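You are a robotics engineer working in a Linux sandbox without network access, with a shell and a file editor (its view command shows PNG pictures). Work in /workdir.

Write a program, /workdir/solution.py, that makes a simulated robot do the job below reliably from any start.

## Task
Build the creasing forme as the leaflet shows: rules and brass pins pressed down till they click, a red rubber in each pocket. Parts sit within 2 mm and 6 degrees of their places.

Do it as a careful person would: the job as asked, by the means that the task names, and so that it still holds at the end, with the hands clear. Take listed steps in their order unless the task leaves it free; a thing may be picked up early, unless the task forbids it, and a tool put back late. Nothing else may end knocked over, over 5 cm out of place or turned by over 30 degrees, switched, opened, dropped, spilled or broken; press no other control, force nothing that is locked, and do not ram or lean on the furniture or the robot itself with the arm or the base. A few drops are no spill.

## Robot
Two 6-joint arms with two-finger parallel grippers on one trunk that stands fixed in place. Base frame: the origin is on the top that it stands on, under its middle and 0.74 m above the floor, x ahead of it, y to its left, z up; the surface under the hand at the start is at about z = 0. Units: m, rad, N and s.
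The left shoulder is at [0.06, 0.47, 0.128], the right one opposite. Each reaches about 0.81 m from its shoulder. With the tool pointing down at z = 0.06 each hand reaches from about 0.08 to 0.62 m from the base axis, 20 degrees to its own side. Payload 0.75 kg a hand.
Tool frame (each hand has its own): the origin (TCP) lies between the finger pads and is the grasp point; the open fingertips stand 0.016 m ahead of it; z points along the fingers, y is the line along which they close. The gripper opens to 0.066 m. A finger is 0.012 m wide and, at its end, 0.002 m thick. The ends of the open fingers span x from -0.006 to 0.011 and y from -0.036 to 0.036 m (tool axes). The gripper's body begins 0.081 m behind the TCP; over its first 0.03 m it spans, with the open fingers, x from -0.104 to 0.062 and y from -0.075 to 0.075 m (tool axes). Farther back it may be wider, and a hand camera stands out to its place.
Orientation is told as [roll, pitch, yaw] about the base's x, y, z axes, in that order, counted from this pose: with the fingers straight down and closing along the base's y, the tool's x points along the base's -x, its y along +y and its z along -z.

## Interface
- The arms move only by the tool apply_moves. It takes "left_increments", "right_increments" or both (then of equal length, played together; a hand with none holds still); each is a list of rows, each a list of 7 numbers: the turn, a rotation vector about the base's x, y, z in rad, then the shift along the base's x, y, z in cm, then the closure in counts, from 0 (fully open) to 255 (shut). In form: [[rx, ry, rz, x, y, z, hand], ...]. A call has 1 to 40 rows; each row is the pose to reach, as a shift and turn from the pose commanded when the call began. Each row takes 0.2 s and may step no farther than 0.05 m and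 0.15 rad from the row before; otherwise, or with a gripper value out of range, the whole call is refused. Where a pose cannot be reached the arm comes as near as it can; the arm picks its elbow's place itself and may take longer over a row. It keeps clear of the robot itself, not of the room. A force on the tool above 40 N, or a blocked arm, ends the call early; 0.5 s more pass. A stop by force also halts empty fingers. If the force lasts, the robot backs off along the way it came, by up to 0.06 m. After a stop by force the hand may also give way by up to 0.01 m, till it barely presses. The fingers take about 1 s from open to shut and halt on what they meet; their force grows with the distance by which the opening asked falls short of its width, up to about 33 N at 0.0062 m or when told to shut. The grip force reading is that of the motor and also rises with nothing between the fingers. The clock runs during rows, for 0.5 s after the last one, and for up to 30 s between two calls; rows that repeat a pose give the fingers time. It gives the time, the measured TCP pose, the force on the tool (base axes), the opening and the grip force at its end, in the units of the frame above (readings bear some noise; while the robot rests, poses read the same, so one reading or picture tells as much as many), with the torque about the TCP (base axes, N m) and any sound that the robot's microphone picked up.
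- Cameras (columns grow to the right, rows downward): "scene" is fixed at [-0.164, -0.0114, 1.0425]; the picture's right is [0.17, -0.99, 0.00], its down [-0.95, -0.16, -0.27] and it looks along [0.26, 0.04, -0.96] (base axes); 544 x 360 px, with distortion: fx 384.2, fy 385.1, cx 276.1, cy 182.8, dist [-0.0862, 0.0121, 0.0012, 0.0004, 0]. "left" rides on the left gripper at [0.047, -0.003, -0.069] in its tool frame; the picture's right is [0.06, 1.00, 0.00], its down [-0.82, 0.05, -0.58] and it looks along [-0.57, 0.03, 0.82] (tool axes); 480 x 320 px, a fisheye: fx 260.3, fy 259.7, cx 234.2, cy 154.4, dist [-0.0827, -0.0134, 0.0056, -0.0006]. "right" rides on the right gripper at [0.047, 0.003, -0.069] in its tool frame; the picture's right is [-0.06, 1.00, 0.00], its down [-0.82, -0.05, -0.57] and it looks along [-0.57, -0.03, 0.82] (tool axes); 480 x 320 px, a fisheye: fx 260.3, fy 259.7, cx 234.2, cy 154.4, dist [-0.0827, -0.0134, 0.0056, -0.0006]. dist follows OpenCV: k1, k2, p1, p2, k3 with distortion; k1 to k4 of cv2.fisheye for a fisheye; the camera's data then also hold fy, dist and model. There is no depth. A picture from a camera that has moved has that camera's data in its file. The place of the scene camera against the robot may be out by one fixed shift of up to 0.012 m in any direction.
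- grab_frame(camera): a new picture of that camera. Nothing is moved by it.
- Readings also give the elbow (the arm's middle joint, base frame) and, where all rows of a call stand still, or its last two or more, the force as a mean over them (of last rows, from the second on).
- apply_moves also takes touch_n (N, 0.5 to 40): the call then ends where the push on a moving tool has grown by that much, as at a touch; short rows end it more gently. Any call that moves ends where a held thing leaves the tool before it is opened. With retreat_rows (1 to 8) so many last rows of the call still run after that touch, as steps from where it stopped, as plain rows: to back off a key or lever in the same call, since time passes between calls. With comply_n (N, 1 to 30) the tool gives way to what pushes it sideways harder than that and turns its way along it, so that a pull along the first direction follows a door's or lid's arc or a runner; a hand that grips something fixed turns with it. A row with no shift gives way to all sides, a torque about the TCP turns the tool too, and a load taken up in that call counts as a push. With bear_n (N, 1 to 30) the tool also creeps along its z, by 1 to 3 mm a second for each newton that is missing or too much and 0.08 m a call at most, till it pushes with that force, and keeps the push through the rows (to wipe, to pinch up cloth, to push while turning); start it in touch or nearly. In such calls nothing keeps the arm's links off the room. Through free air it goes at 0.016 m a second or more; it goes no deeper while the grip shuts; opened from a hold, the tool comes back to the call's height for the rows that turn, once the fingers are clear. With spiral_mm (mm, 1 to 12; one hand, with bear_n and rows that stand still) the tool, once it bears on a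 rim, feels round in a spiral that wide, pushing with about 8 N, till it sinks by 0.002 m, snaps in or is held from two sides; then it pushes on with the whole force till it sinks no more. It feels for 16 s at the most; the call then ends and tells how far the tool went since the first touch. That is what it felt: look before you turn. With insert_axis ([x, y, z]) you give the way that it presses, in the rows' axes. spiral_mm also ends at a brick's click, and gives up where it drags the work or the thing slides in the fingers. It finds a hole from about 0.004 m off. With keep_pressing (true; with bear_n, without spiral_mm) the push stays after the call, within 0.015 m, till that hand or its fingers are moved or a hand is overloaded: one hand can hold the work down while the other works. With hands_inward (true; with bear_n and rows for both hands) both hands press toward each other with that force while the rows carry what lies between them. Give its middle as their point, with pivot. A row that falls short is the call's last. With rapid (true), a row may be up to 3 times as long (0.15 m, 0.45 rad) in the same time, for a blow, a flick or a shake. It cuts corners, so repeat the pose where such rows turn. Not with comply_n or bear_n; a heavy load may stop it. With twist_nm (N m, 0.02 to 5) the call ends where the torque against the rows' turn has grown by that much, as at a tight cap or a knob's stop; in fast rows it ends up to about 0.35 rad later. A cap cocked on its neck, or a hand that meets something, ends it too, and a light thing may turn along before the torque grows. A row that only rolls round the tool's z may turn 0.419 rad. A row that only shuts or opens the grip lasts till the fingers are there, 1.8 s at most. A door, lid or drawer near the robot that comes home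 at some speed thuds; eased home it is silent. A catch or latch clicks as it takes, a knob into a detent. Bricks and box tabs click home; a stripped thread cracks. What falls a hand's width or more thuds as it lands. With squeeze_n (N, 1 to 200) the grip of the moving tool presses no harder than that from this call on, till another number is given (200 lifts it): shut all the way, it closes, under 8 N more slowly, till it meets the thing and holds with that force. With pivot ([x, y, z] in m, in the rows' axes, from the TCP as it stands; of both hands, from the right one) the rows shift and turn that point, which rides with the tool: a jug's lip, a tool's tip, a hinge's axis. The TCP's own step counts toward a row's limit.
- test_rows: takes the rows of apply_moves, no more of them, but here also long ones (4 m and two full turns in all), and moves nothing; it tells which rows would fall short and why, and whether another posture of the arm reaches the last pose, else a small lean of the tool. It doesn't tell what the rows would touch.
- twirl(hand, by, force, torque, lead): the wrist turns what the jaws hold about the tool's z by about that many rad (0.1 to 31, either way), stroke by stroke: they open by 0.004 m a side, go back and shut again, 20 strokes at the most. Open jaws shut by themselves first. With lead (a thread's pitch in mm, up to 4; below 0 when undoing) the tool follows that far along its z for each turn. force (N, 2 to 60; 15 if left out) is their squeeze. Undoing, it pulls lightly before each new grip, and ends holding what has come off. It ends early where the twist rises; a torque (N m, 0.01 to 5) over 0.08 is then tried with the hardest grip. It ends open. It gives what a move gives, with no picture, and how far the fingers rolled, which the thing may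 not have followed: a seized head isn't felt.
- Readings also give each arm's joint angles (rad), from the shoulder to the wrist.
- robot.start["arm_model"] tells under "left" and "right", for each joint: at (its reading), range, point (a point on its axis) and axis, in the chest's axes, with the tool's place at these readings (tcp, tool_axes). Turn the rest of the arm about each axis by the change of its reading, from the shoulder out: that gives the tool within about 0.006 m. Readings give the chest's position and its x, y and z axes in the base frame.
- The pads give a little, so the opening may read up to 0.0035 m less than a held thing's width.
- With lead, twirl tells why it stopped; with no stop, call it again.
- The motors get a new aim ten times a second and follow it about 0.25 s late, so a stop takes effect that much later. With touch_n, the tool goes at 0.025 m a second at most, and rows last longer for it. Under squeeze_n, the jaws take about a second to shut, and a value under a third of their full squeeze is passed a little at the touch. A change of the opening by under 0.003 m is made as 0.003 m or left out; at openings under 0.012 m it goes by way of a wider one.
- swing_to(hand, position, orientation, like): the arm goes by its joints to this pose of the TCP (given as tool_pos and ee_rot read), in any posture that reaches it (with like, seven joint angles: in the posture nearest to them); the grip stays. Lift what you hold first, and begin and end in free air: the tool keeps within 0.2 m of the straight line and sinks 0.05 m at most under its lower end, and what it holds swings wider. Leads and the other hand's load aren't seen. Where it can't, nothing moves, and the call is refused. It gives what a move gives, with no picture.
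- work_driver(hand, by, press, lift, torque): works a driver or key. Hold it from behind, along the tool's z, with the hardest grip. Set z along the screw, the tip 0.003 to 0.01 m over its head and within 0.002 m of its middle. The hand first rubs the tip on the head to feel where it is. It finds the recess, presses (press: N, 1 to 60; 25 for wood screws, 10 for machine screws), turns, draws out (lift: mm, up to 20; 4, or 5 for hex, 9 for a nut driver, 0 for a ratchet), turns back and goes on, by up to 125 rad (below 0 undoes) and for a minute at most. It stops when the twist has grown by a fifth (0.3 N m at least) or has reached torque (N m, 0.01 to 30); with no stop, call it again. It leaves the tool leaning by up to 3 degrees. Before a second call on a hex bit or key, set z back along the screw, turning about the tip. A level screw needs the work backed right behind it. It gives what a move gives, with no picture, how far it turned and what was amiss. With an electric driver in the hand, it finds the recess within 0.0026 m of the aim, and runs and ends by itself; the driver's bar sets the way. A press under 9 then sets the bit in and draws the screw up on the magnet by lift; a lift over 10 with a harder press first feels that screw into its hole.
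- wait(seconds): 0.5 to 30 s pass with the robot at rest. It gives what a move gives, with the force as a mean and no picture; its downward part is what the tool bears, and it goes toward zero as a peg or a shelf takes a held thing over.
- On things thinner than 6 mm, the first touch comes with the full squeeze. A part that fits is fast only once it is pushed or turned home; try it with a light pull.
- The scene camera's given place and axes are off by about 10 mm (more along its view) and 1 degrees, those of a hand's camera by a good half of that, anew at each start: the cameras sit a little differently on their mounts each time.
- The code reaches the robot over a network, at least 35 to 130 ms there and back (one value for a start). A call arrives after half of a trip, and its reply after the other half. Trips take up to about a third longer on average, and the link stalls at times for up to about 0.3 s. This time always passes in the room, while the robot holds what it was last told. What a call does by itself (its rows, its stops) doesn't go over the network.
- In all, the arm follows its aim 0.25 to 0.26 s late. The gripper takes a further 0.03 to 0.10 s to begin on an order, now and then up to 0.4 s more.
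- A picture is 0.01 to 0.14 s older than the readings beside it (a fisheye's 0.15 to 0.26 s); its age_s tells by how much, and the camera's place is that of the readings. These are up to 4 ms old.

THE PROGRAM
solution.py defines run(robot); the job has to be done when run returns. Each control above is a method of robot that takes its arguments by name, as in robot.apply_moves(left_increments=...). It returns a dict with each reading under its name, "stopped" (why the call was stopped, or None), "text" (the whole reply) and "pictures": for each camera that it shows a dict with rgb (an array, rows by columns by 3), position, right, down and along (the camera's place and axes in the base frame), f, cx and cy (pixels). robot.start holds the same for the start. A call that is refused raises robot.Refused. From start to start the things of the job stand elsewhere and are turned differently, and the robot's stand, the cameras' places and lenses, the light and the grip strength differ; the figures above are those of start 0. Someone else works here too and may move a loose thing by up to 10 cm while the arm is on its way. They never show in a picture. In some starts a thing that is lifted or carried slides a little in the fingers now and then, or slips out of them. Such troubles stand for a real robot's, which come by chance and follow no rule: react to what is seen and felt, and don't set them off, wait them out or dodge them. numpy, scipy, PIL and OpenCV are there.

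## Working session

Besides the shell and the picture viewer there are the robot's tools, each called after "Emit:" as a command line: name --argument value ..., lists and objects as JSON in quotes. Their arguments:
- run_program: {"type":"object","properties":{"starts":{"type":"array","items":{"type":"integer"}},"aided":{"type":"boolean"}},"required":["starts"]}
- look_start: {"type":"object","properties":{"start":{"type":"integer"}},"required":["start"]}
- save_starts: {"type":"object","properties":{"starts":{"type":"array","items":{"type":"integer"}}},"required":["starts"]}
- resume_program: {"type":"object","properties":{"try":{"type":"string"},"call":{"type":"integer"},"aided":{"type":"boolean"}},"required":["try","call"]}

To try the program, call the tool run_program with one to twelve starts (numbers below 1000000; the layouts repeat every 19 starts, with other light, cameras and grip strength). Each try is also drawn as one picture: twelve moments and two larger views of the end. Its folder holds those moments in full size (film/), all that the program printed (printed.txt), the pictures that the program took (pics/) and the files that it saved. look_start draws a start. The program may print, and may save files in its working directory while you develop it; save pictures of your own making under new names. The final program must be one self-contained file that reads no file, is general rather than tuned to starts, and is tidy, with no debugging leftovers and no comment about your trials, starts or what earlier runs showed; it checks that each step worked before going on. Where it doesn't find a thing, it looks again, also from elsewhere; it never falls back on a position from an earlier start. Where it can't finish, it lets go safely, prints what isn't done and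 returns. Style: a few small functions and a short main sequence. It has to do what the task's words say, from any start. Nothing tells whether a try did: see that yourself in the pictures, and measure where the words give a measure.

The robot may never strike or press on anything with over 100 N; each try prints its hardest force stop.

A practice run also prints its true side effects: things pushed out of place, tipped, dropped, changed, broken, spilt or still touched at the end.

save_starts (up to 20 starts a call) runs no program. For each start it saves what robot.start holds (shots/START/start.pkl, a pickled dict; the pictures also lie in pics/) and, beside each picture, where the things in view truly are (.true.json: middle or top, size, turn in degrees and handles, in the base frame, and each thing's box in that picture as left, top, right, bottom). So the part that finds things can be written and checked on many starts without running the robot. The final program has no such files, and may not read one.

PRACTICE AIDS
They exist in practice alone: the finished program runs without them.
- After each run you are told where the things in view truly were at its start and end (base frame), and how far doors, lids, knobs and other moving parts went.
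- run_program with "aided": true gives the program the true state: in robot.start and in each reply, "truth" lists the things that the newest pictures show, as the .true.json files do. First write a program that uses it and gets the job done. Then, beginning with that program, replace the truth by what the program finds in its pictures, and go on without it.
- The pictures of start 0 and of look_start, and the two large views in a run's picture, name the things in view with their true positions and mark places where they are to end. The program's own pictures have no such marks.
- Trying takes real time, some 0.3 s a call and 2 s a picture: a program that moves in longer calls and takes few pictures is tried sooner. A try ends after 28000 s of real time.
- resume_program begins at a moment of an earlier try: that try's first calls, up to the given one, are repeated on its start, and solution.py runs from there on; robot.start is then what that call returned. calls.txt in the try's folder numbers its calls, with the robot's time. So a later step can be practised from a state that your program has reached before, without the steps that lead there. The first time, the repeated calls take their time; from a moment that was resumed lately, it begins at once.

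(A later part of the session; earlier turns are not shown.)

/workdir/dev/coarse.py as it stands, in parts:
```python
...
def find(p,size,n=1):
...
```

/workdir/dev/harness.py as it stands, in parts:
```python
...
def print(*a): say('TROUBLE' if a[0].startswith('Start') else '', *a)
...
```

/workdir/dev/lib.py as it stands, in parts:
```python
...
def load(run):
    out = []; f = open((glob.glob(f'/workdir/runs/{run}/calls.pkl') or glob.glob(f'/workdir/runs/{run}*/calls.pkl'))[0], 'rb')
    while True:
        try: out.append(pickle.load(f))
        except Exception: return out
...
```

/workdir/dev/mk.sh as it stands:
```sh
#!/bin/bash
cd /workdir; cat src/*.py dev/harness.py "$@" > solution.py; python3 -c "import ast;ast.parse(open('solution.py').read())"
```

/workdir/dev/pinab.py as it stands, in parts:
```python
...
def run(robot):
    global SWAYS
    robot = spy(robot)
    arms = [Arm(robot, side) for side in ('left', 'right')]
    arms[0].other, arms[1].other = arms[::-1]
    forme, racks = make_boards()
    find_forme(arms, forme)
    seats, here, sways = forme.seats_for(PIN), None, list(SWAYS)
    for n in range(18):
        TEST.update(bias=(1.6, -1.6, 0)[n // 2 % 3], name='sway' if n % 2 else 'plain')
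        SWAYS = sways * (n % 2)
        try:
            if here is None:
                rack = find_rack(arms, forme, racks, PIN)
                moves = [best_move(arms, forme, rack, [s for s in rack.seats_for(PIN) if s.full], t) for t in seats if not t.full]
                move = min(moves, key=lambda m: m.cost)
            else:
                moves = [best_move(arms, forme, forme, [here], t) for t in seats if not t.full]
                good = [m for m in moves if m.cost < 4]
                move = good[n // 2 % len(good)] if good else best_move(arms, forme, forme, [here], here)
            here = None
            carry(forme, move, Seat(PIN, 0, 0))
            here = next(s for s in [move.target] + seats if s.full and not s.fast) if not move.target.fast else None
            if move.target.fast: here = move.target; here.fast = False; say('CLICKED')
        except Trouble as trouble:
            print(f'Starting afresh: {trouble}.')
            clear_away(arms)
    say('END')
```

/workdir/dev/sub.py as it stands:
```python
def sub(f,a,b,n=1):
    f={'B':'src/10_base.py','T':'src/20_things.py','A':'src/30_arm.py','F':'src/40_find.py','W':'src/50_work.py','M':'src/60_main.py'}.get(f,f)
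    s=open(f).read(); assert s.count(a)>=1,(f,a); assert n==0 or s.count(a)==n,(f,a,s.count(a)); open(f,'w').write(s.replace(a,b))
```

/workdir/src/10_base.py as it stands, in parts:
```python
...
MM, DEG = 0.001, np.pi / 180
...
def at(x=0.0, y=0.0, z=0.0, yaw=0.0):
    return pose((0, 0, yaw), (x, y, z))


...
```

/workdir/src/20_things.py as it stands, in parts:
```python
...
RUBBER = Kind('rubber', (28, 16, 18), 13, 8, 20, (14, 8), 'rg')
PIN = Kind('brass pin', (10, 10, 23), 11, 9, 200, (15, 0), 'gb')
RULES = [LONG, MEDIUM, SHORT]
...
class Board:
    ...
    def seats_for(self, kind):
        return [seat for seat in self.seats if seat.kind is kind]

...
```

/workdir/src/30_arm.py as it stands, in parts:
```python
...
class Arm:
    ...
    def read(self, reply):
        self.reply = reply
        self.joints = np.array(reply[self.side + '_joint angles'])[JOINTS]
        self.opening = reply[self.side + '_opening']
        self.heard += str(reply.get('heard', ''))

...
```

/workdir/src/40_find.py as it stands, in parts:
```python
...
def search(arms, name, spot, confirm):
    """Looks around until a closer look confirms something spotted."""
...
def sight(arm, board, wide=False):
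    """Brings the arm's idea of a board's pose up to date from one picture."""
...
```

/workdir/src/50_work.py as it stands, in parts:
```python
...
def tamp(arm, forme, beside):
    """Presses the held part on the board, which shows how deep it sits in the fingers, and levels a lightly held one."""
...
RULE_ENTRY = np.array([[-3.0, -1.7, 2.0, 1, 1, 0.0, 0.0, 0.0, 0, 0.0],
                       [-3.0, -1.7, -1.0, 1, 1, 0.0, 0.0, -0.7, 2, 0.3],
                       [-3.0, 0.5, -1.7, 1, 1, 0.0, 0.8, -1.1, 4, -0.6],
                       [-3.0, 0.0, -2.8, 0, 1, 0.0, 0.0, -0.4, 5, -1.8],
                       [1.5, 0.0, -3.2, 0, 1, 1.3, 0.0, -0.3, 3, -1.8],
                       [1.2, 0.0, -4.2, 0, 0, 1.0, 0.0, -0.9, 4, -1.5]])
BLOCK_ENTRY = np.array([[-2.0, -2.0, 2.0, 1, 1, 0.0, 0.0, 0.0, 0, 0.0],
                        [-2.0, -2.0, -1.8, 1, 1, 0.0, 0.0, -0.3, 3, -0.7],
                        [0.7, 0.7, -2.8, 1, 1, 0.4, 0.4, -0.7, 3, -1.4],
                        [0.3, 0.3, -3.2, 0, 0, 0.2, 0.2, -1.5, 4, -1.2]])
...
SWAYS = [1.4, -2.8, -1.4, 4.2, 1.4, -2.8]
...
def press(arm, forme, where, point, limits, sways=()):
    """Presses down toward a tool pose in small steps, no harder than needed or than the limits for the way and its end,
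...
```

```bash
cd /workdir && cat > dev/pab.py <<'EOF'
import re,sys,glob,collections
res=collections.defaultdict(str)
for f in sorted(glob.glob(f'runs/{sys.argv[1]}_start*/out.txt')):
    key=None
    for l in open(f):
        m=re.match(r'  ENTER (\d) (\w+) (\S+)',l)
        if m:
            key=(m[2],m[3]); 
            if m[1]=='0': res[key]+=' '
        if key and l.startswith('  failed'): res[key]+='D' if 'go down' in l else 'S' if 'sink' in l else 'O' if 'slid' in l else '?'
        if key and l.startswith('  placed'): res[key]+='+'; key=None
    for k in res: res[k]+=' |'
for k in sorted(res): print(k,res[k])
EOF
python3 dev/pab.py 045; grep -c TROUBLE runs/045*/out.txt
python3 - <<'EOF'
import re,glob
k=0
for f in sorted(glob.glob('/workdir/runs/045_start*/out.txt')):
    cur=None
    for l in open(f):
        m=re.match(r'  ENTER (\d) (\w+) (\S+)',l)
        if m: cur=f[-11:-8]+' '+m[1]+' '+m[2]+' '+m[3]+':'
        if cur is None: continue
        t=re.search(r' t(\d+) \[',l); t='t'+t[1] if t else ''
        m=re.match(r'\s+stage \[\s*\S+\s+(\S+)\s+(\S+)\s*\]',l)
        if m: cur+=' s%.1f%s'%(float(m[2]),t)
        m=re.match(r'\s+push ([\d.]+) high (\S+) sw (\d)',l)
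        if m: cur+=' %d:%.0f/%s%s'%(round(float(m[1])),float(m[2]),m[3],t)
        if l.startswith('  failed') or l.startswith('  placed'):
            if 'sway' in cur and (l.startswith('  failed') or '/4' in cur): print(cur[:215],l.split()[-1] if 'failed' in l else 'OK')
            cur=None
EOF
```

```text
('plain', '-1.6')  + D+ S+ | + S+ + | D+ S+ D+ | + + + |
('plain', '0')  + + + | + + + | + + + | + + + |
('plain', '1.6')  D+ S+ + | + SS+ + | + D+ + | + + SSD+ |
('sway', '-1.6')  S+ S+ + | S+ S+ S+ | + SS+ S+ | + SDD+ S+ |
('sway', '0')  + + + | + + + | + + + | + + + |
('sway', '1.6')  S+ S+ + | S+ S+ + | SS+ + S+ | + + S+ |
runs/045_start953/out.txt:0
runs/045_start962/out.txt:0
runs/045_start963/out.txt:0
runs/045_start966/out.txt:0
953 0 sway 1.6: s-1.3 s-1.5 s-1.0 seat
953 0 sway -1.6: s-0.8 s-1.0 s-1.1 s-0.3 seat
953 1 sway -1.6: s-2.0 s-2.3 s-1.7 2:10/6 2:9/6 3:9/6 3:8/6 3:7/5 3:7/5 3:6/4 3:6/3 3:6/2 3:6/1 3:5/0 5:5/0 5:4/0 5:3/0 OK
953 0 sway 1.6: s-1.3 s-1.5 s-1.2 seat
953 1 sway 1.6: s-1.7 s-3.5 s-3.2 2:9/6 2:8/6 2:6/6 2:5/6 3:5/6 3:4/5 3:4/4 3:4/3 3:3/3 OK
953 0 sway -1.6: s-0.9 s-1.2 s-1.5 s-0.9 seat
953 0 sway 0: s-1.6 s-3.0 s-2.8 2:9/6 3:9/6 3:8/6 3:6/6 3:5/6 3:5/5 3:4/4 3:4/3 3:3/3 OK
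953 0 sway 1.6: s-1.1 s-3.0 s-3.4 2:9/6 3:8/6 3:6/6 3:5/6 3:4/5 3:4/4 3:4/4 5:3/4 OK
962 0 sway 1.6: s0.0t17 s-0.6t17 s-1.3t17 s-1.3t17 s-1.0t6 seat
962 1 sway 1.6: s-2.3t16 s-2.6t17 s-2.4t6 2:10/6t6 3:10/6t6 3:8/6t6 3:8/5t6 3:6/5t5 3:7/4t5 3:6/3t5 3:6/2t5 3:6/1t5 3:6/0t5 5:6/0t4 8:6/0t4 OK
962 0 sway -1.6: s-1.8 s-1.8t16 s-0.8 seat
962 0 sway 0: s-2.0 s-3.3 s-3.8 2:8/6 3:8/6 3:8/5 3:7/4 3:6/4 3:5/4 3:4/3 3:5/2 3:4/1 3:4/0 5:4/0 8:4/0 OK
962 0 sway 1.6: s-0.8t16 s-1.1t16 s-1.2t17 s-0.4t6 seat
962 1 sway 1.6: s-2.1 s-4.0t18 s-3.1t8 2:9/6t8 3:9/6 3:8/6 3:8/5 3:6/5 3:5/4 3:5/3 3:5/2 3:3/2 OK
962 0 sway -1.6: s-1.1 s-1.2 s-1.4 s-0.2 seat
962 0 sway 1.6: s-1.6 s-3.2 s-3.1 2:9/6 3:9/6 3:6/6 3:5/6 3:5/5 3:5/4 3:5/3 3:5/2 3:2/2 OK
962 0 sway -1.6: s-0.2 s-0.2 s-0.4 s-0.4 s0.5 seat
962 1 sway -1.6: s1.2 s0.5 s-3.8 s-3.6t9 2:8/6t9 3:9/6 3:9/5 3:9/4 3:9/3 3:9/2 3:9/1 3:9/0 5:8/0 5:7/0 8:7/0 OK
963 0 sway 1.6: s-0.8 s-1.2 s-1.8 s-0.3 seat
963 1 sway 1.6: s-1.9 s-2.1 s-0.8 seat
963 0 sway -1.6: s-1.1 s-1.2 s-1.2 s-5.2 2:7/6 3:7/6 3:5/6 3:4/5 3:5/4 3:5/3 3:4/3 3:4/2 3:4/1 3:4/0 5:5/0 8:5/0 OK
963 0 sway 0: s-2.3 s-3.4 s-3.3 2:9/6 3:9/6 3:8/5 3:8/4 3:5/4 3:4/4 3:4/3 3:4/2 5:3/2 OK
963 0 sway 1.6: s-0.9 s-1.2 s-2.8 s-5.0 2:7/6 3:7/6 3:6/6 3:6/5 3:5/4 3:5/3 3:5/2 3:5/1 3:4/0 5:4/0 5:3/0 OK
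963 0 sway -1.6: s0.1 s-0.5 s-0.7 s-0.7 s-0.1 seat
963 1 sway -1.6: s-1.3 s-1.6 s-1.0 seat
963 0 sway 0: s-0.8 s-1.7 s-2.8 2:9/6 3:9/6 3:8/5 3:8/4 3:7/4 3:7/3 3:6/2 3:6/1 3:6/0 5:6/0 8:6/0 OK
963 0 sway 1.6: s-1.5 s-2.4 s-1.0 seat
963 1 sway 1.6: s-2.1 s-2.9 s-2.5 2:10/6 2:9/6 2:8/6 3:7/6 3:7/5 3:6/5 3:5/5 3:5/4 3:5/3 3:5/2 3:4/2 3:4/1 3:4/0 5:4/0 8:4/0 OK
963 0 sway -1.6: s-1.4 s-1.4 s-1.8 s-0.2 seat
963 1 sway -1.6: s-2.1 s-3.9 s-4.4 2:8/6 3:8/6 3:7/5 3:7/4 3:4/4 3:4/3 3:4/2 3:4/1 3:5/0 5:5/0 8:5/0 OK
963 0 sway 0: s-0.1 s-2.1 s-3.6 s-3.9 2:8/6 3:8/6 3:8/5 3:8/4 3:6/4 3:6/3 3:5/3 3:5/2 3:5/1 3:3/1 OK
966 0 sway 1.6: s-2.0 s-2.8 s-1.8 2:10/6 2:9/6 2:9/6 2:8/6 3:7/6 3:6/6 3:5/5 3:5/4 3:5/3 3:5/2 3:4/2 3:4/1 3:4/0 5:4/0 8:3/0 OK
966 0 sway -1.6: s-1.2 s-1.4 s-2.5 2:10/6 2:8/6 2:6/6 3:5/6 3:5/5 3:4/5 3:4/4 3:4/3 5:3/3 OK
966 0 sway 0: s-2.2 s-2.3 s-2.9 2:9/6 2:8/6 2:6/6 3:6/6 3:5/5 3:5/4 3:3/4 OK
966 0 sway 1.6: s-2.4 s-2.2 s-1.3 2:11/6 2:10/6 2:8/6 3:9/6 3:8/5 3:8/4 3:8/3 3:7/2 3:7/1 3:6/0 5:7/0 8:7/0 OK
966 0 sway -1.6: s-0.4 s-0.5 s-0.7 s-0.7 s-0.0 seat
966 1 sway -1.6: s-2.2 s-3.0 s-2.6 2:10/6 3:9/6 3:9/5 3:8/5 3:8/4 3:8/3 3:7/2 3:8/1 3:8/0 5:7/0 8:7/0 down
966 2 sway -1.6: s-1.4 s-3.4 s-2.2 2:10/6 2:8/6 3:8/6 3:8/5 3:8/4 3:7/3 3:7/2 3:7/1 3:7/0 5:7/0 8:7/0 down
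966 3 sway -1.6: s-0.7 s-1.4 s-3.1 s-2.6 2:9/6 3:9/6 3:6/6 3:5/6 3:5/5 3:5/4 3:4/3 3:4/2 3:4/1 5:3/1 OK
966 0 sway 0: s-2.0 s-2.8 s-2.1 2:10/6 2:8/6 2:7/6 2:6/6 3:6/6 3:5/5 3:5/4 3:5/3 3:4/2 3:5/1 3:4/0 5:4/0 5:4/0 OK
966 0 sway 1.6: s-1.0 s-2.3 s-1.1 seat
966 1 sway 1.6: s-1.9 s-2.9 s-3.1 2:9/6 2:7/6 2:6/6 3:6/6 3:5/6 3:4/6 3:4/5 3:4/4 3:4/3 3:4/2 3:1/2 OK
966 0 sway -1.6: s-2.1 s-2.2 s-0.9 seat
966 1 sway -1.6: s-2.5 s-2.7 s-1.5 2:10/6 2:9/6 2:6/6 3:6/6 3:5/5 3:5/5 3:4/4 3:4/3 3:4/2 3:4/1 5:3/1 OK
```

```bash
cd /workdir && python3 - <<'EOF'
import re,glob,collections
res=collections.defaultdict(list)
for f in sorted(glob.glob('runs/045_start*/out.txt')):
    key=None;fail=False
    for l in open(f):
        m=re.match(r'  ENTER (\d) (\w+) (\S+)',l)
        if m: key=m[3] if m[1]=='0' else None; fail=False
        if l.startswith('  failed'): fail='D' if 'go down' in l else 'S'
        m=re.match(r'  raw swing (\S+)',l)
        if m and fail and key: res[key].append(fail+m[1]); key=None
for k,v in res.items(): print(k,' '.join(v))
for f in sorted(glob.glob('runs/044_start*/out.txt')+glob.glob('runs/037_start*/out.txt')):
    t=open(f).read(); i=t.find('\nbrass pin [')
    if i<0: continue
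    fail=False; o=[]
    for l in t[i:].split('\n'):
        if l.startswith('  failed'): fail='D' if 'go down' in l else 'S' if 'sink' in l else False
        m=re.match(r'  raw swing (\S+)',l)
        if m and fail: o.append(fail+m[1]); fail=False
    if o: print(f[5:17],' '.join(o))
# slide that check_hold adds to the estimate from the pick, at first looks
for f in sorted(glob.glob('runs/044_start*/out.txt')+glob.glob('runs/045_start*/out.txt')):
    t=open(f).read(); i=t.find('brass pin [')
    if i<0: continue
    o=re.findall(r"brass pin \[\('(\w)[^\n]*\n(?:      sight[^\n]*\n)*  closed[^\n]*\n(?:      sight[^\n]*\n)*  tamp[^\n]*\n(?:      sight[^\n]*\n)*  raw swing (\S+)\n  hold \S+ (\S+)",t[i:])
    print(f[5:17],' '.join(a+c for a,b,c in o))
EOF
```

```text
1.6 D9.0 S-3.0 S6.0 S3.0 S-6.0 S3.0 S6.0 S0.0 D-15.0 S1.5 S4.5 S0.0
-1.6 S6.0 D-1.5 S-1.5 S1.5 S-3.0 S1.5 S1.5 S6.0 D4.5 S1.5 S6.0 D-3.0 S3.0 S6.0 S-3.0
037_start765 S18.0 D-4.5 D-7.5
037_start769 S-6.0
044_start953 D7.5 D6.0 D-10.5 D6.0 D7.5 D1.5
044_start960 S-1.5
044_start962 D3.0
044_start963 S4.5 D3.0 D6.0 S-1.5 S1.5
044_start966 D10.5 S9.0 D4.5 D4.5 S10.5 S19.5 S15.0 S0.0
044_start951 l0.8 l0.4 l-0.2
044_start953 r0.2 r0.6 l-1.8 r0.2 l-0.2
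044_start955 r1.4 l-0.4 r0.8 l0.4 r2.0
044_start958 l1.0 r0.2 l0.4 l0.6
044_start960 l1.0 l1.0 l-0.0
044_start962 r1.4 l0.4 l0.2 l1.4 r1.4 r1.2
044_start963 r1.2 r0.6 r-0.0
044_start964 r0.6 r1.0 r-0.4
044_start965 l-0.4 l-0.4 l0.6
044_start966 l0.2 r2.4 l0.8 l-0.8
044_start967 l-0.0 r0.4 r0.4 l-0.0 l0.4
045_start953 r-0.0 l-0.0 l0.6 l1.0 l0.8 l0.4 l2.6 l1.0 l0.2 l0.2 l3.6 l-0.6 l0.4 l-1.2 l2.6 l-0.0 l0.8 l0.2
045_start962 r1.2 r1.8 r-0.0 r0.2 l-0.0 l-0.2 r-0.0 r0.6 l0.2 l0.2 r-0.0 r0.4 l-0.0 l-0.2 r0.2 r3.4 l-0.2 l-0.4
045_start963 r3.4 r2.4 r1.8 r1.0 l-0.2 l-0.8 r3.2 r3.0 l-0.0 l-0.0 r1.2 r1.2 l-0.4 l1.4 r-0.0 r2.8 l-0.6 l-0.4
045_start966 l0.4 r0.4 l0.6 r0.2 r0.2 r0.4 r-0.0 r0.4 r0.2 r-0.4 r0.4 r0.2 r0.2 r0.2 r0.2 r2.2 r0.2 r-0.0
```

```bash
cd /workdir && python3 - <<'EOF'
t=open('dev/pinab.py').read()
t=t.replace("global SWAYS","global BLOCK_ENTRY")
t=t.replace("seats, here, sways = forme.seats_for(PIN), None, list(SWAYS)","seats, here, plain = forme.seats_for(PIN), None, BLOCK_ENTRY.copy()\n    PIN.tilt = np.array([26, 0]) * DEG\n    firm = np.array([[-2.0, -3.0, 2.0, 1, 1, 0.0, 0.0, 0.0, 0, 0.0],\n [-2.0, -3.0, -2.5, 1, 1, 0.0, 0.0, -1.0, 3, -1.2],\n [0.7, -0.5, -4.0, 1, 1, 0.0, 0.4, -2.5, 4, -2.2],\n [0.3, 0.3, -3.8, 0, 0, 0.0, 0.2, -2.5, 6, -1.2]])")
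t=t.replace("for n in range(18):","for n in range(20):")
t=t.replace("TEST.update(bias=(1.6, -1.6, 0)[n // 2 % 3], name='sway' if n % 2 else 'plain')","TEST.update(bias=(1.6, -1.6, 2.4, -2.4, 0)[n // 2 % 5], name='firm' if n % 2 else 'steep')")
t=t.replace("SWAYS = sways * (n % 2)","BLOCK_ENTRY = firm if n % 2 else plain")
open('dev/pinab.py','w').write(t)
EOF
dev/mk.sh dev/pinab.py
```

```text
(no output)
```

Emit:
run_program --starts '[953,966,963,955]' --aided true

```text
start 953: the program ran to its end; ended at 1245 s after 1240 calls; force stops 0; side effects: none; picture: runs/046_start953/film.png
truly, at the start (base frame, m): ejection rubber middle [0.346, 0.154, 0.009], turned 109.0 degrees; ejection rubber middle [0.243, 0.319, 0.009], turned 96.0 degrees; ejection rubber middle [0.293, 0.278, 0.009], turned 122.0 degrees; ejection rubber middle [0.185, 0.473, 0.009], turned 59.0 degrees; long creasing rule middle [0.105, -0.283, 0.022], turned 58.0 degrees; long creasing rule middle [0.125, -0.252, 0.022], turned 58.0 degrees; long creasing rule middle [0.144, -0.222, 0.022], turned 58.0 degrees; long creasing rule middle [0.163, -0.192, 0.022], turned 58.0 degrees; medium creasing rule middle [0.095, 0.236, 0.022], turned 85.0 degrees; medium creasing rule middle [0.059, 0.239, 0.022], turned 85.0 degrees; medium creasing rule middle [0.023, 0.243, 0.022], turned 85.0 degrees; medium creasing rule middle [-0.013, 0.246, 0.022], turned 85.0 degrees; short creasing rule middle [0.101, 0.31, 0.022], turned 85.0 degrees; short creasing rule middle [0.066, 0.313, 0.022], turned 85.0 degrees; short creasing rule middle [0.03, 0.316, 0.022], turned 85.0 degrees; short creasing rule middle [-0.006, 0.32, 0.022], turned 85.0 degrees
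truly, at the end (base frame, m): ejection rubber middle [0.346, 0.154, 0.009], turned 109.0 degrees; ejection rubber middle [0.243, 0.319, 0.009], turned 96.0 degrees; ejection rubber middle [0.293, 0.278, 0.009], turned 122.0 degrees; ejection rubber middle [0.185, 0.473, 0.009], turned 59.0 degrees; long creasing rule middle [0.105, -0.283, 0.022], turned 58.0 degrees; long creasing rule middle [0.124, -0.252, 0.022], turned 58.0 degrees; long creasing rule middle [0.144, -0.222, 0.022], turned 58.0 degrees; long creasing rule middle [0.163, -0.192, 0.022], turned 58.0 degrees; medium creasing rule middle [0.059, 0.239, 0.022], turned 85.0 degrees; medium creasing rule middle [0.023, 0.243, 0.022], turned 85.0 degrees; medium creasing rule middle [-0.013, 0.246, 0.022], turned 85.0 degrees; short creasing rule middle [-0.006, 0.32, 0.022], turned 85.0 degrees; brass lay pin middle [0.175, -0.317, 0.022], turned 58.0 degrees; brass lay pin middle [0.263, 0.14, 0.02], turned 80.0 degrees; brass lay pin middle [0.223, -0.241, 0.022], turned 58.0 degrees; short rule holder middle [0.044, 0.273, 0.009], turned 85.0 degrees

start 966: the program ran to its end; ended at 1677 s after 1648 calls; force stops 0; side effects: none; picture: runs/046_start966/film.png
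truly, at the start (base frame, m): ejection rubber middle [0.025, -0.092, 0.009], turned -86.0 degrees; ejection rubber middle [0.144, -0.305, 0.009], turned -129.0 degrees; ejection rubber middle [0.069, -0.227, 0.009], turned -96.0 degrees; ejection rubber middle [0.016, -0.252, 0.009], turned -101.0 degrees; long creasing rule middle [0.261, 0.37, 0.022], turned -54.0 degrees; long creasing rule middle [0.282, 0.341, 0.022], turned -54.0 degrees; long creasing rule middle [0.304, 0.312, 0.022], turned -54.0 degrees; long creasing rule middle [0.325, 0.283, 0.022], turned -54.0 degrees; medium creasing rule middle [0.215, -0.224, 0.022], turned -89.0 degrees; medium creasing rule middle [0.251, -0.224, 0.022], turned -89.0 degrees; medium creasing rule middle [0.287, -0.223, 0.022], turned -89.0 degrees; medium creasing rule middle [0.323, -0.223, 0.022], turned -89.0 degrees; short creasing rule middle [0.216, -0.298, 0.022], turned -89.0 degrees; short creasing rule middle [0.252, -0.298, 0.022], turned -89.0 degrees; short creasing rule middle [0.288, -0.297, 0.022], turned -89.0 degrees; short creasing rule middle [0.324, -0.297, 0.022], turned -89.0 degrees
truly, at the end (base frame, m): ejection rubber middle [0.025, -0.092, 0.009], turned -86.0 degrees; ejection rubber middle [0.069, -0.227, 0.009], turned -96.0 degrees; ejection rubber middle [0.016, -0.252, 0.009], turned -101.0 degrees; long creasing rule middle [0.261, 0.37, 0.022], turned -54.0 degrees; long creasing rule middle [0.283, 0.341, 0.022], turned -54.0 degrees; long creasing rule middle [0.304, 0.312, 0.022], turned -54.0 degrees; long creasing rule middle [0.325, 0.282, 0.022], turned -54.0 degrees; medium creasing rule middle [0.215, -0.224, 0.022], turned -89.0 degrees; medium creasing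 rule middle [0.251, -0.224, 0.022], turned -89.0 degrees; medium creasing rule middle [0.287, -0.223, 0.022], turned -89.0 degrees; medium creasing rule middle [0.323, -0.223, 0.022], turned -89.0 degrees; short creasing rule middle [0.216, -0.298, 0.022], turned -89.0 degrees; short creasing rule middle [0.252, -0.298, 0.022], turned -89.0 degrees; short creasing rule middle [0.288, -0.297, 0.022], turned -89.0 degrees; short creasing rule middle [0.324, -0.297, 0.022], turned -89.0 degrees; brass lay pin middle [0.087, -0.09, 0.019], turned 145.0 degrees

start 963: the program ran to its end; ended at 1359 s after 1387 calls; force stops 0; side effects: none; picture: runs/046_start963/film.png
truly, at the start (base frame, m): ejection rubber middle [0.317, 0.09, 0.009], turned 63.0 degrees; ejection rubber middle [0.257, 0.16, 0.009], turned 99.0 degrees; ejection rubber middle [0.345, 0.254, 0.009], turned 75.0 degrees; ejection rubber middle [0.274, 0.218, 0.009], turned 123.0 degrees; long creasing rule middle [0.199, -0.356, 0.022], turned 59.0 degrees; long creasing rule middle [0.218, -0.325, 0.022], turned 59.0 degrees; long creasing rule middle [0.236, -0.294, 0.022], turned 59.0 degrees; long creasing rule middle [0.255, -0.263, 0.022], turned 59.0 degrees; medium creasing rule middle [0.16, 0.164, 0.022], turned 97.0 degrees; medium creasing rule middle [0.124, 0.16, 0.022], turned 97.0 degrees; medium creasing rule middle [0.088, 0.156, 0.022], turned 97.0 degrees; medium creasing rule middle [0.053, 0.151, 0.022], turned 97.0 degrees; short creasing rule middle [0.151, 0.238, 0.022], turned 97.0 degrees; short creasing rule middle [0.115, 0.234, 0.022], turned 97.0 degrees; short creasing rule middle [0.079, 0.229, 0.022], turned 97.0 degrees; short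 creasing rule middle [0.044, 0.225, 0.022], turned 97.0 degrees
truly, at the end (base frame, m): ejection rubber middle [0.317, 0.09, 0.009], turned 63.0 degrees; ejection rubber middle [0.257, 0.16, 0.009], turned 99.0 degrees; ejection rubber middle [0.345, 0.254, 0.009], turned 75.0 degrees; ejection rubber middle [0.274, 0.218, 0.009], turned 123.0 degrees; long creasing rule middle [0.198, -0.356, 0.022], turned 59.0 degrees; long creasing rule middle [0.216, -0.325, 0.022], turned 59.0 degrees; long creasing rule middle [0.254, -0.263, 0.022], turned 59.0 degrees; medium creasing rule middle [0.16, 0.164, 0.022], turned 97.0 degrees; medium creasing rule middle [0.124, 0.16, 0.022], turned 97.0 degrees; medium creasing rule middle [0.088, 0.156, 0.022], turned 97.0 degrees; medium creasing rule middle [0.053, 0.151, 0.022], turned 97.0 degrees; short creasing rule middle [0.151, 0.238, 0.022], turned 97.0 degrees; short creasing rule middle [0.115, 0.234, 0.022], turned 97.0 degrees; short creasing rule middle [0.079, 0.229, 0.022], turned 97.0 degrees; short creasing rule middle [0.044, 0.225, 0.022], turned 97.0 degrees; brass lay pin middle [0.264, 0.041, 0.023], turned 135.0 degrees

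start 955: the program ran to its end; ended at 1101 s after 1156 calls; force stops 0; side effects: none; picture: runs/046_start955/film.png
truly, at the start (base frame, m): ejection rubber middle [0.562, 0.158, 0.009], turned 129.0 degrees; ejection rubber middle [0.562, 0.217, 0.009], turned 102.0 degrees; ejection rubber middle [0.598, 0.274, 0.009], turned 126.0 degrees; ejection rubber middle [0.541, 0.373, 0.009], turned 103.0 degrees; long creasing rule middle [0.36, -0.373, 0.022], turned 72.0 degrees; long creasing rule middle [0.371, -0.338, 0.022], turned 72.0 degrees; long creasing rule middle [0.382, -0.304, 0.022], turned 72.0 degrees; long creasing rule middle [0.393, -0.27, 0.022], turned 72.0 degrees; medium creasing rule middle [0.455, 0.27, 0.022], turned 89.0 degrees; medium creasing rule middle [0.419, 0.27, 0.022], turned 89.0 degrees; medium creasing rule middle [0.383, 0.271, 0.022], turned 89.0 degrees; medium creasing rule middle [0.347, 0.272, 0.022], turned 89.0 degrees; short creasing rule middle [0.457, 0.344, 0.022], turned 89.0 degrees; short creasing rule middle [0.421, 0.344, 0.022], turned 89.0 degrees; short creasing rule middle [0.385, 0.345, 0.022], turned 89.0 degrees; short creasing rule middle [0.349, 0.346, 0.022], turned 89.0 degrees
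truly, at the end (base frame, m): ejection rubber middle [0.562, 0.158, 0.009], turned 129.0 degrees; ejection rubber middle [0.562, 0.217, 0.009], turned 102.0 degrees; ejection rubber middle [0.598, 0.274, 0.009], turned 126.0 degrees; ejection rubber middle [0.541, 0.373, 0.009], turned 103.0 degrees; long creasing rule middle [0.359, -0.372, 0.022], turned 73.0 degrees; long creasing rule middle [0.37, -0.337, 0.022], turned 73.0 degrees; long creasing rule middle [0.38, -0.303, 0.022], turned 73.0 degrees; long creasing rule middle [0.391, -0.269, 0.022], turned 73.0 degrees; medium creasing rule middle [0.455, 0.27, 0.022], turned 89.0 degrees; medium creasing rule middle [0.419, 0.27, 0.022], turned 89.0 degrees; medium creasing rule middle [0.383, 0.271, 0.022], turned 89.0 degrees; medium creasing rule middle [0.347, 0.272, 0.022], turned 89.0 degrees; short creasing rule middle [0.457, 0.344, 0.022], turned 89.0 degrees; short creasing rule middle [0.421, 0.344, 0.022], turned 89.0 degrees; short creasing rule middle [0.385, 0.345, 0.022], turned 89.0 degrees; short creasing rule middle [0.349, 0.346, 0.022], turned 89.0 degrees
```

```bash
cd /workdir && python3 dev/pab.py 046; grep -h TROUBLE runs/046*/out.txt | sort | uniq -c; grep -h '  failed' runs/046*/out.txt | cut -c1-70 | sort | uniq -c
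```

```text
('firm', '-1.6')  + + | + + | S+ + | + + |
('firm', '-2.4')  + + | S+ | + + | S+ + |
('firm', '0')  + + | + | + + | + + |
('firm', '1.6')  + + | + | + + | S+ + |
('firm', '2.4')  + + | + | S+ S+ | + + |
('steep', '-1.6')  + S+ | O+ SS+ | + S+ | + S+ |
('steep', '-2.4')  S+ S+ | + | SSD+ + | S+ S+ |
('steep', '0')  + + | + | + | S+ + |
('steep', '1.6')  + + | S+ + | + S+ | + SS?SOS S+ |
('steep', '2.4')  + OS+ | OSS+ S+ | S+ S+ | SSS+ OS?+ |
      4 TROUBLE Starting afresh: no brass pin can be brought to its place.
      1 TROUBLE Starting afresh: stopped in row 6 (left hand): the held thing left the tool; the commanded pose is now the measured one.
      2 TROUBLE Starting afresh: stopped in row 6 (right hand): the held thing left the tool; the commanded pose is now the measured one.
      4   failed no brass pin can be brought to its place
      1   failed stopped in row 6 (left hand): the held thing left the tool; t
      2   failed stopped in row 6 (right hand): the held thing left the tool; 
      3   failed that is the other rack
      2   failed the arm fell short
      1   failed the brass pin does not go down
     35   failed the corner does not sink into the seat
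      5   failed the corner slid over the seat
```

```bash
cd /workdir && for f in runs/046_start*/out.txt; do grep -v sight $f | grep -B3 -A4 '^    \*.*left the tool' | grep -v -E '^  failed|TROUBLE|^    \*' | sed -E 's/ +/ /g' | cut -c1-260; done
```

```text
 placed 0 -
brass pin [('right', 2.1, 20, array([-85., -88.]))] False 838.8
 closed brass pin [ 0.19 0.14 0.2 -0.15 -0.55 -0.04] opening 0.0088
LOST? 0.0 (array([ 0.5 , -0.06, 0.1 ]), [])
brass pin [('right', 6.6, 35, array([119., 18.]))] False 856.0
--
 placed 1 -
brass pin [('left', 2.0, 20, array([100., -88.]))] False 1085.3
 closed brass pin [ 0.05 0.23 -0.04 0.54 0.16 0.56] opening 0.0088
LOST? 0.0 (array([0.39, 0.11, 0.1 ]), [])
 placed 0 -
brass pin [('right', 1.0, 10, array([-85., -88.]))] False 1187.5
 closed brass pin [ 0.44 -0.15 -0.01 -1.07 0.71 -0.34] opening 0.0086
LOST? 0.0 (array([0.25, 0.04, 0.1 ]), [])
brass pin [('right', 0.0, 0, array([-85., -88.]))] False 1315.0
```

```bash
cd /workdir && PYTHONPATH=dev python3 - <<'EOF'
from sub import sub
sub('T', "11, 9, 200, (15, 0), 'gb')", "11, 9, 200, (26, 0), 'gb')")
sub('W', '''BLOCK_ENTRY = np.array([[-2.0, -2.0, 2.0, 1, 1, 0.0, 0.0, 0.0, 0, 0.0],
                        [-2.0, -2.0, -1.8, 1, 1, 0.0, 0.0, -0.3, 3, -0.7],
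                        [0.7, 0.7, -2.8, 1, 1, 0.4, 0.4, -0.7, 3, -1.4],
                        [0.3, 0.3, -3.2, 0, 0, 0.2, 0.2, -1.5, 4, -1.2]])
DEEPEST = -4.8
SWAYS = [1.4, -2.8, -1.4, 4.2, 1.4, -2.8]
''', '''RUBBER_ENTRY = np.array([[-2.0, -2.0, 2.0, 1, 1, 0.0, 0.0, 0.0, 0, 0.0],
                         [-2.0, -2.0, -1.8, 1, 1, 0.0, 0.0, -0.3, 3, -0.7],
                         [0.7, 0.7, -2.8, 1, 1, 0.4, 0.4, -0.7, 3, -1.4],
                         [0.3, 0.3, -3.2, 0, 0, 0.2, 0.2, -1.5, 4, -1.2]])
PIN_ENTRY = np.array([[0.0, -3.0, 2.0, 1, 1, 0.0, 0.0, 0.0, 0, 0.0],
                      [0.0, -3.0, -2.5, 1, 1, 0.0, 0.0, -1.0, 3, -1.2],
                      [0.0, -0.5, -4.0, 1, 1, 0.0, 0.4, -2.5, 4, -2.2],
                      [0.0, 0.3, -3.8, 0, 0, 0.0, 0.2, -2.5, 6, -1.2]])
DEEPEST = -4.8
PIN_AIMS, PIN_SWAYS = (0, 0, 2, 0, -2, 0), (1.4, -2.8, -1.4, 4.2, 1.4, -2.8)
''')
sub('W', "RULE_ENTRY if arm.load in RULES else BLOCK_ENTRY", "{RUBBER: RUBBER_ENTRY, PIN: PIN_ENTRY}.get(arm.load, RULE_ENTRY)")
sub('W', '''    mouth, depth = seat.pose @ at(yaw=turn), arm.load.size[2] - arm.load.proud
''', '''    aside, sways = (PIN_AIMS[attempt] * MM, PIN_SWAYS) if arm.load is PIN else (0, ())
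    mouth, depth = seat.pose @ at(yaw=turn) @ at(x=aside), arm.load.size[2] - arm.load.proud
''')
sub('W', "limits, SWAYS * (arm.load is PIN))", "limits, sways)")
sub('W', "left = press(arm, forme, where, top[:3, 3], (10, 30))", "left = press(arm, forme, where, top[:3, 3], (20 if seat.kind is PIN else 10, 30))")
EOF
dev/mk.sh; cp -r src src_v10
```

```text
(no output)
```

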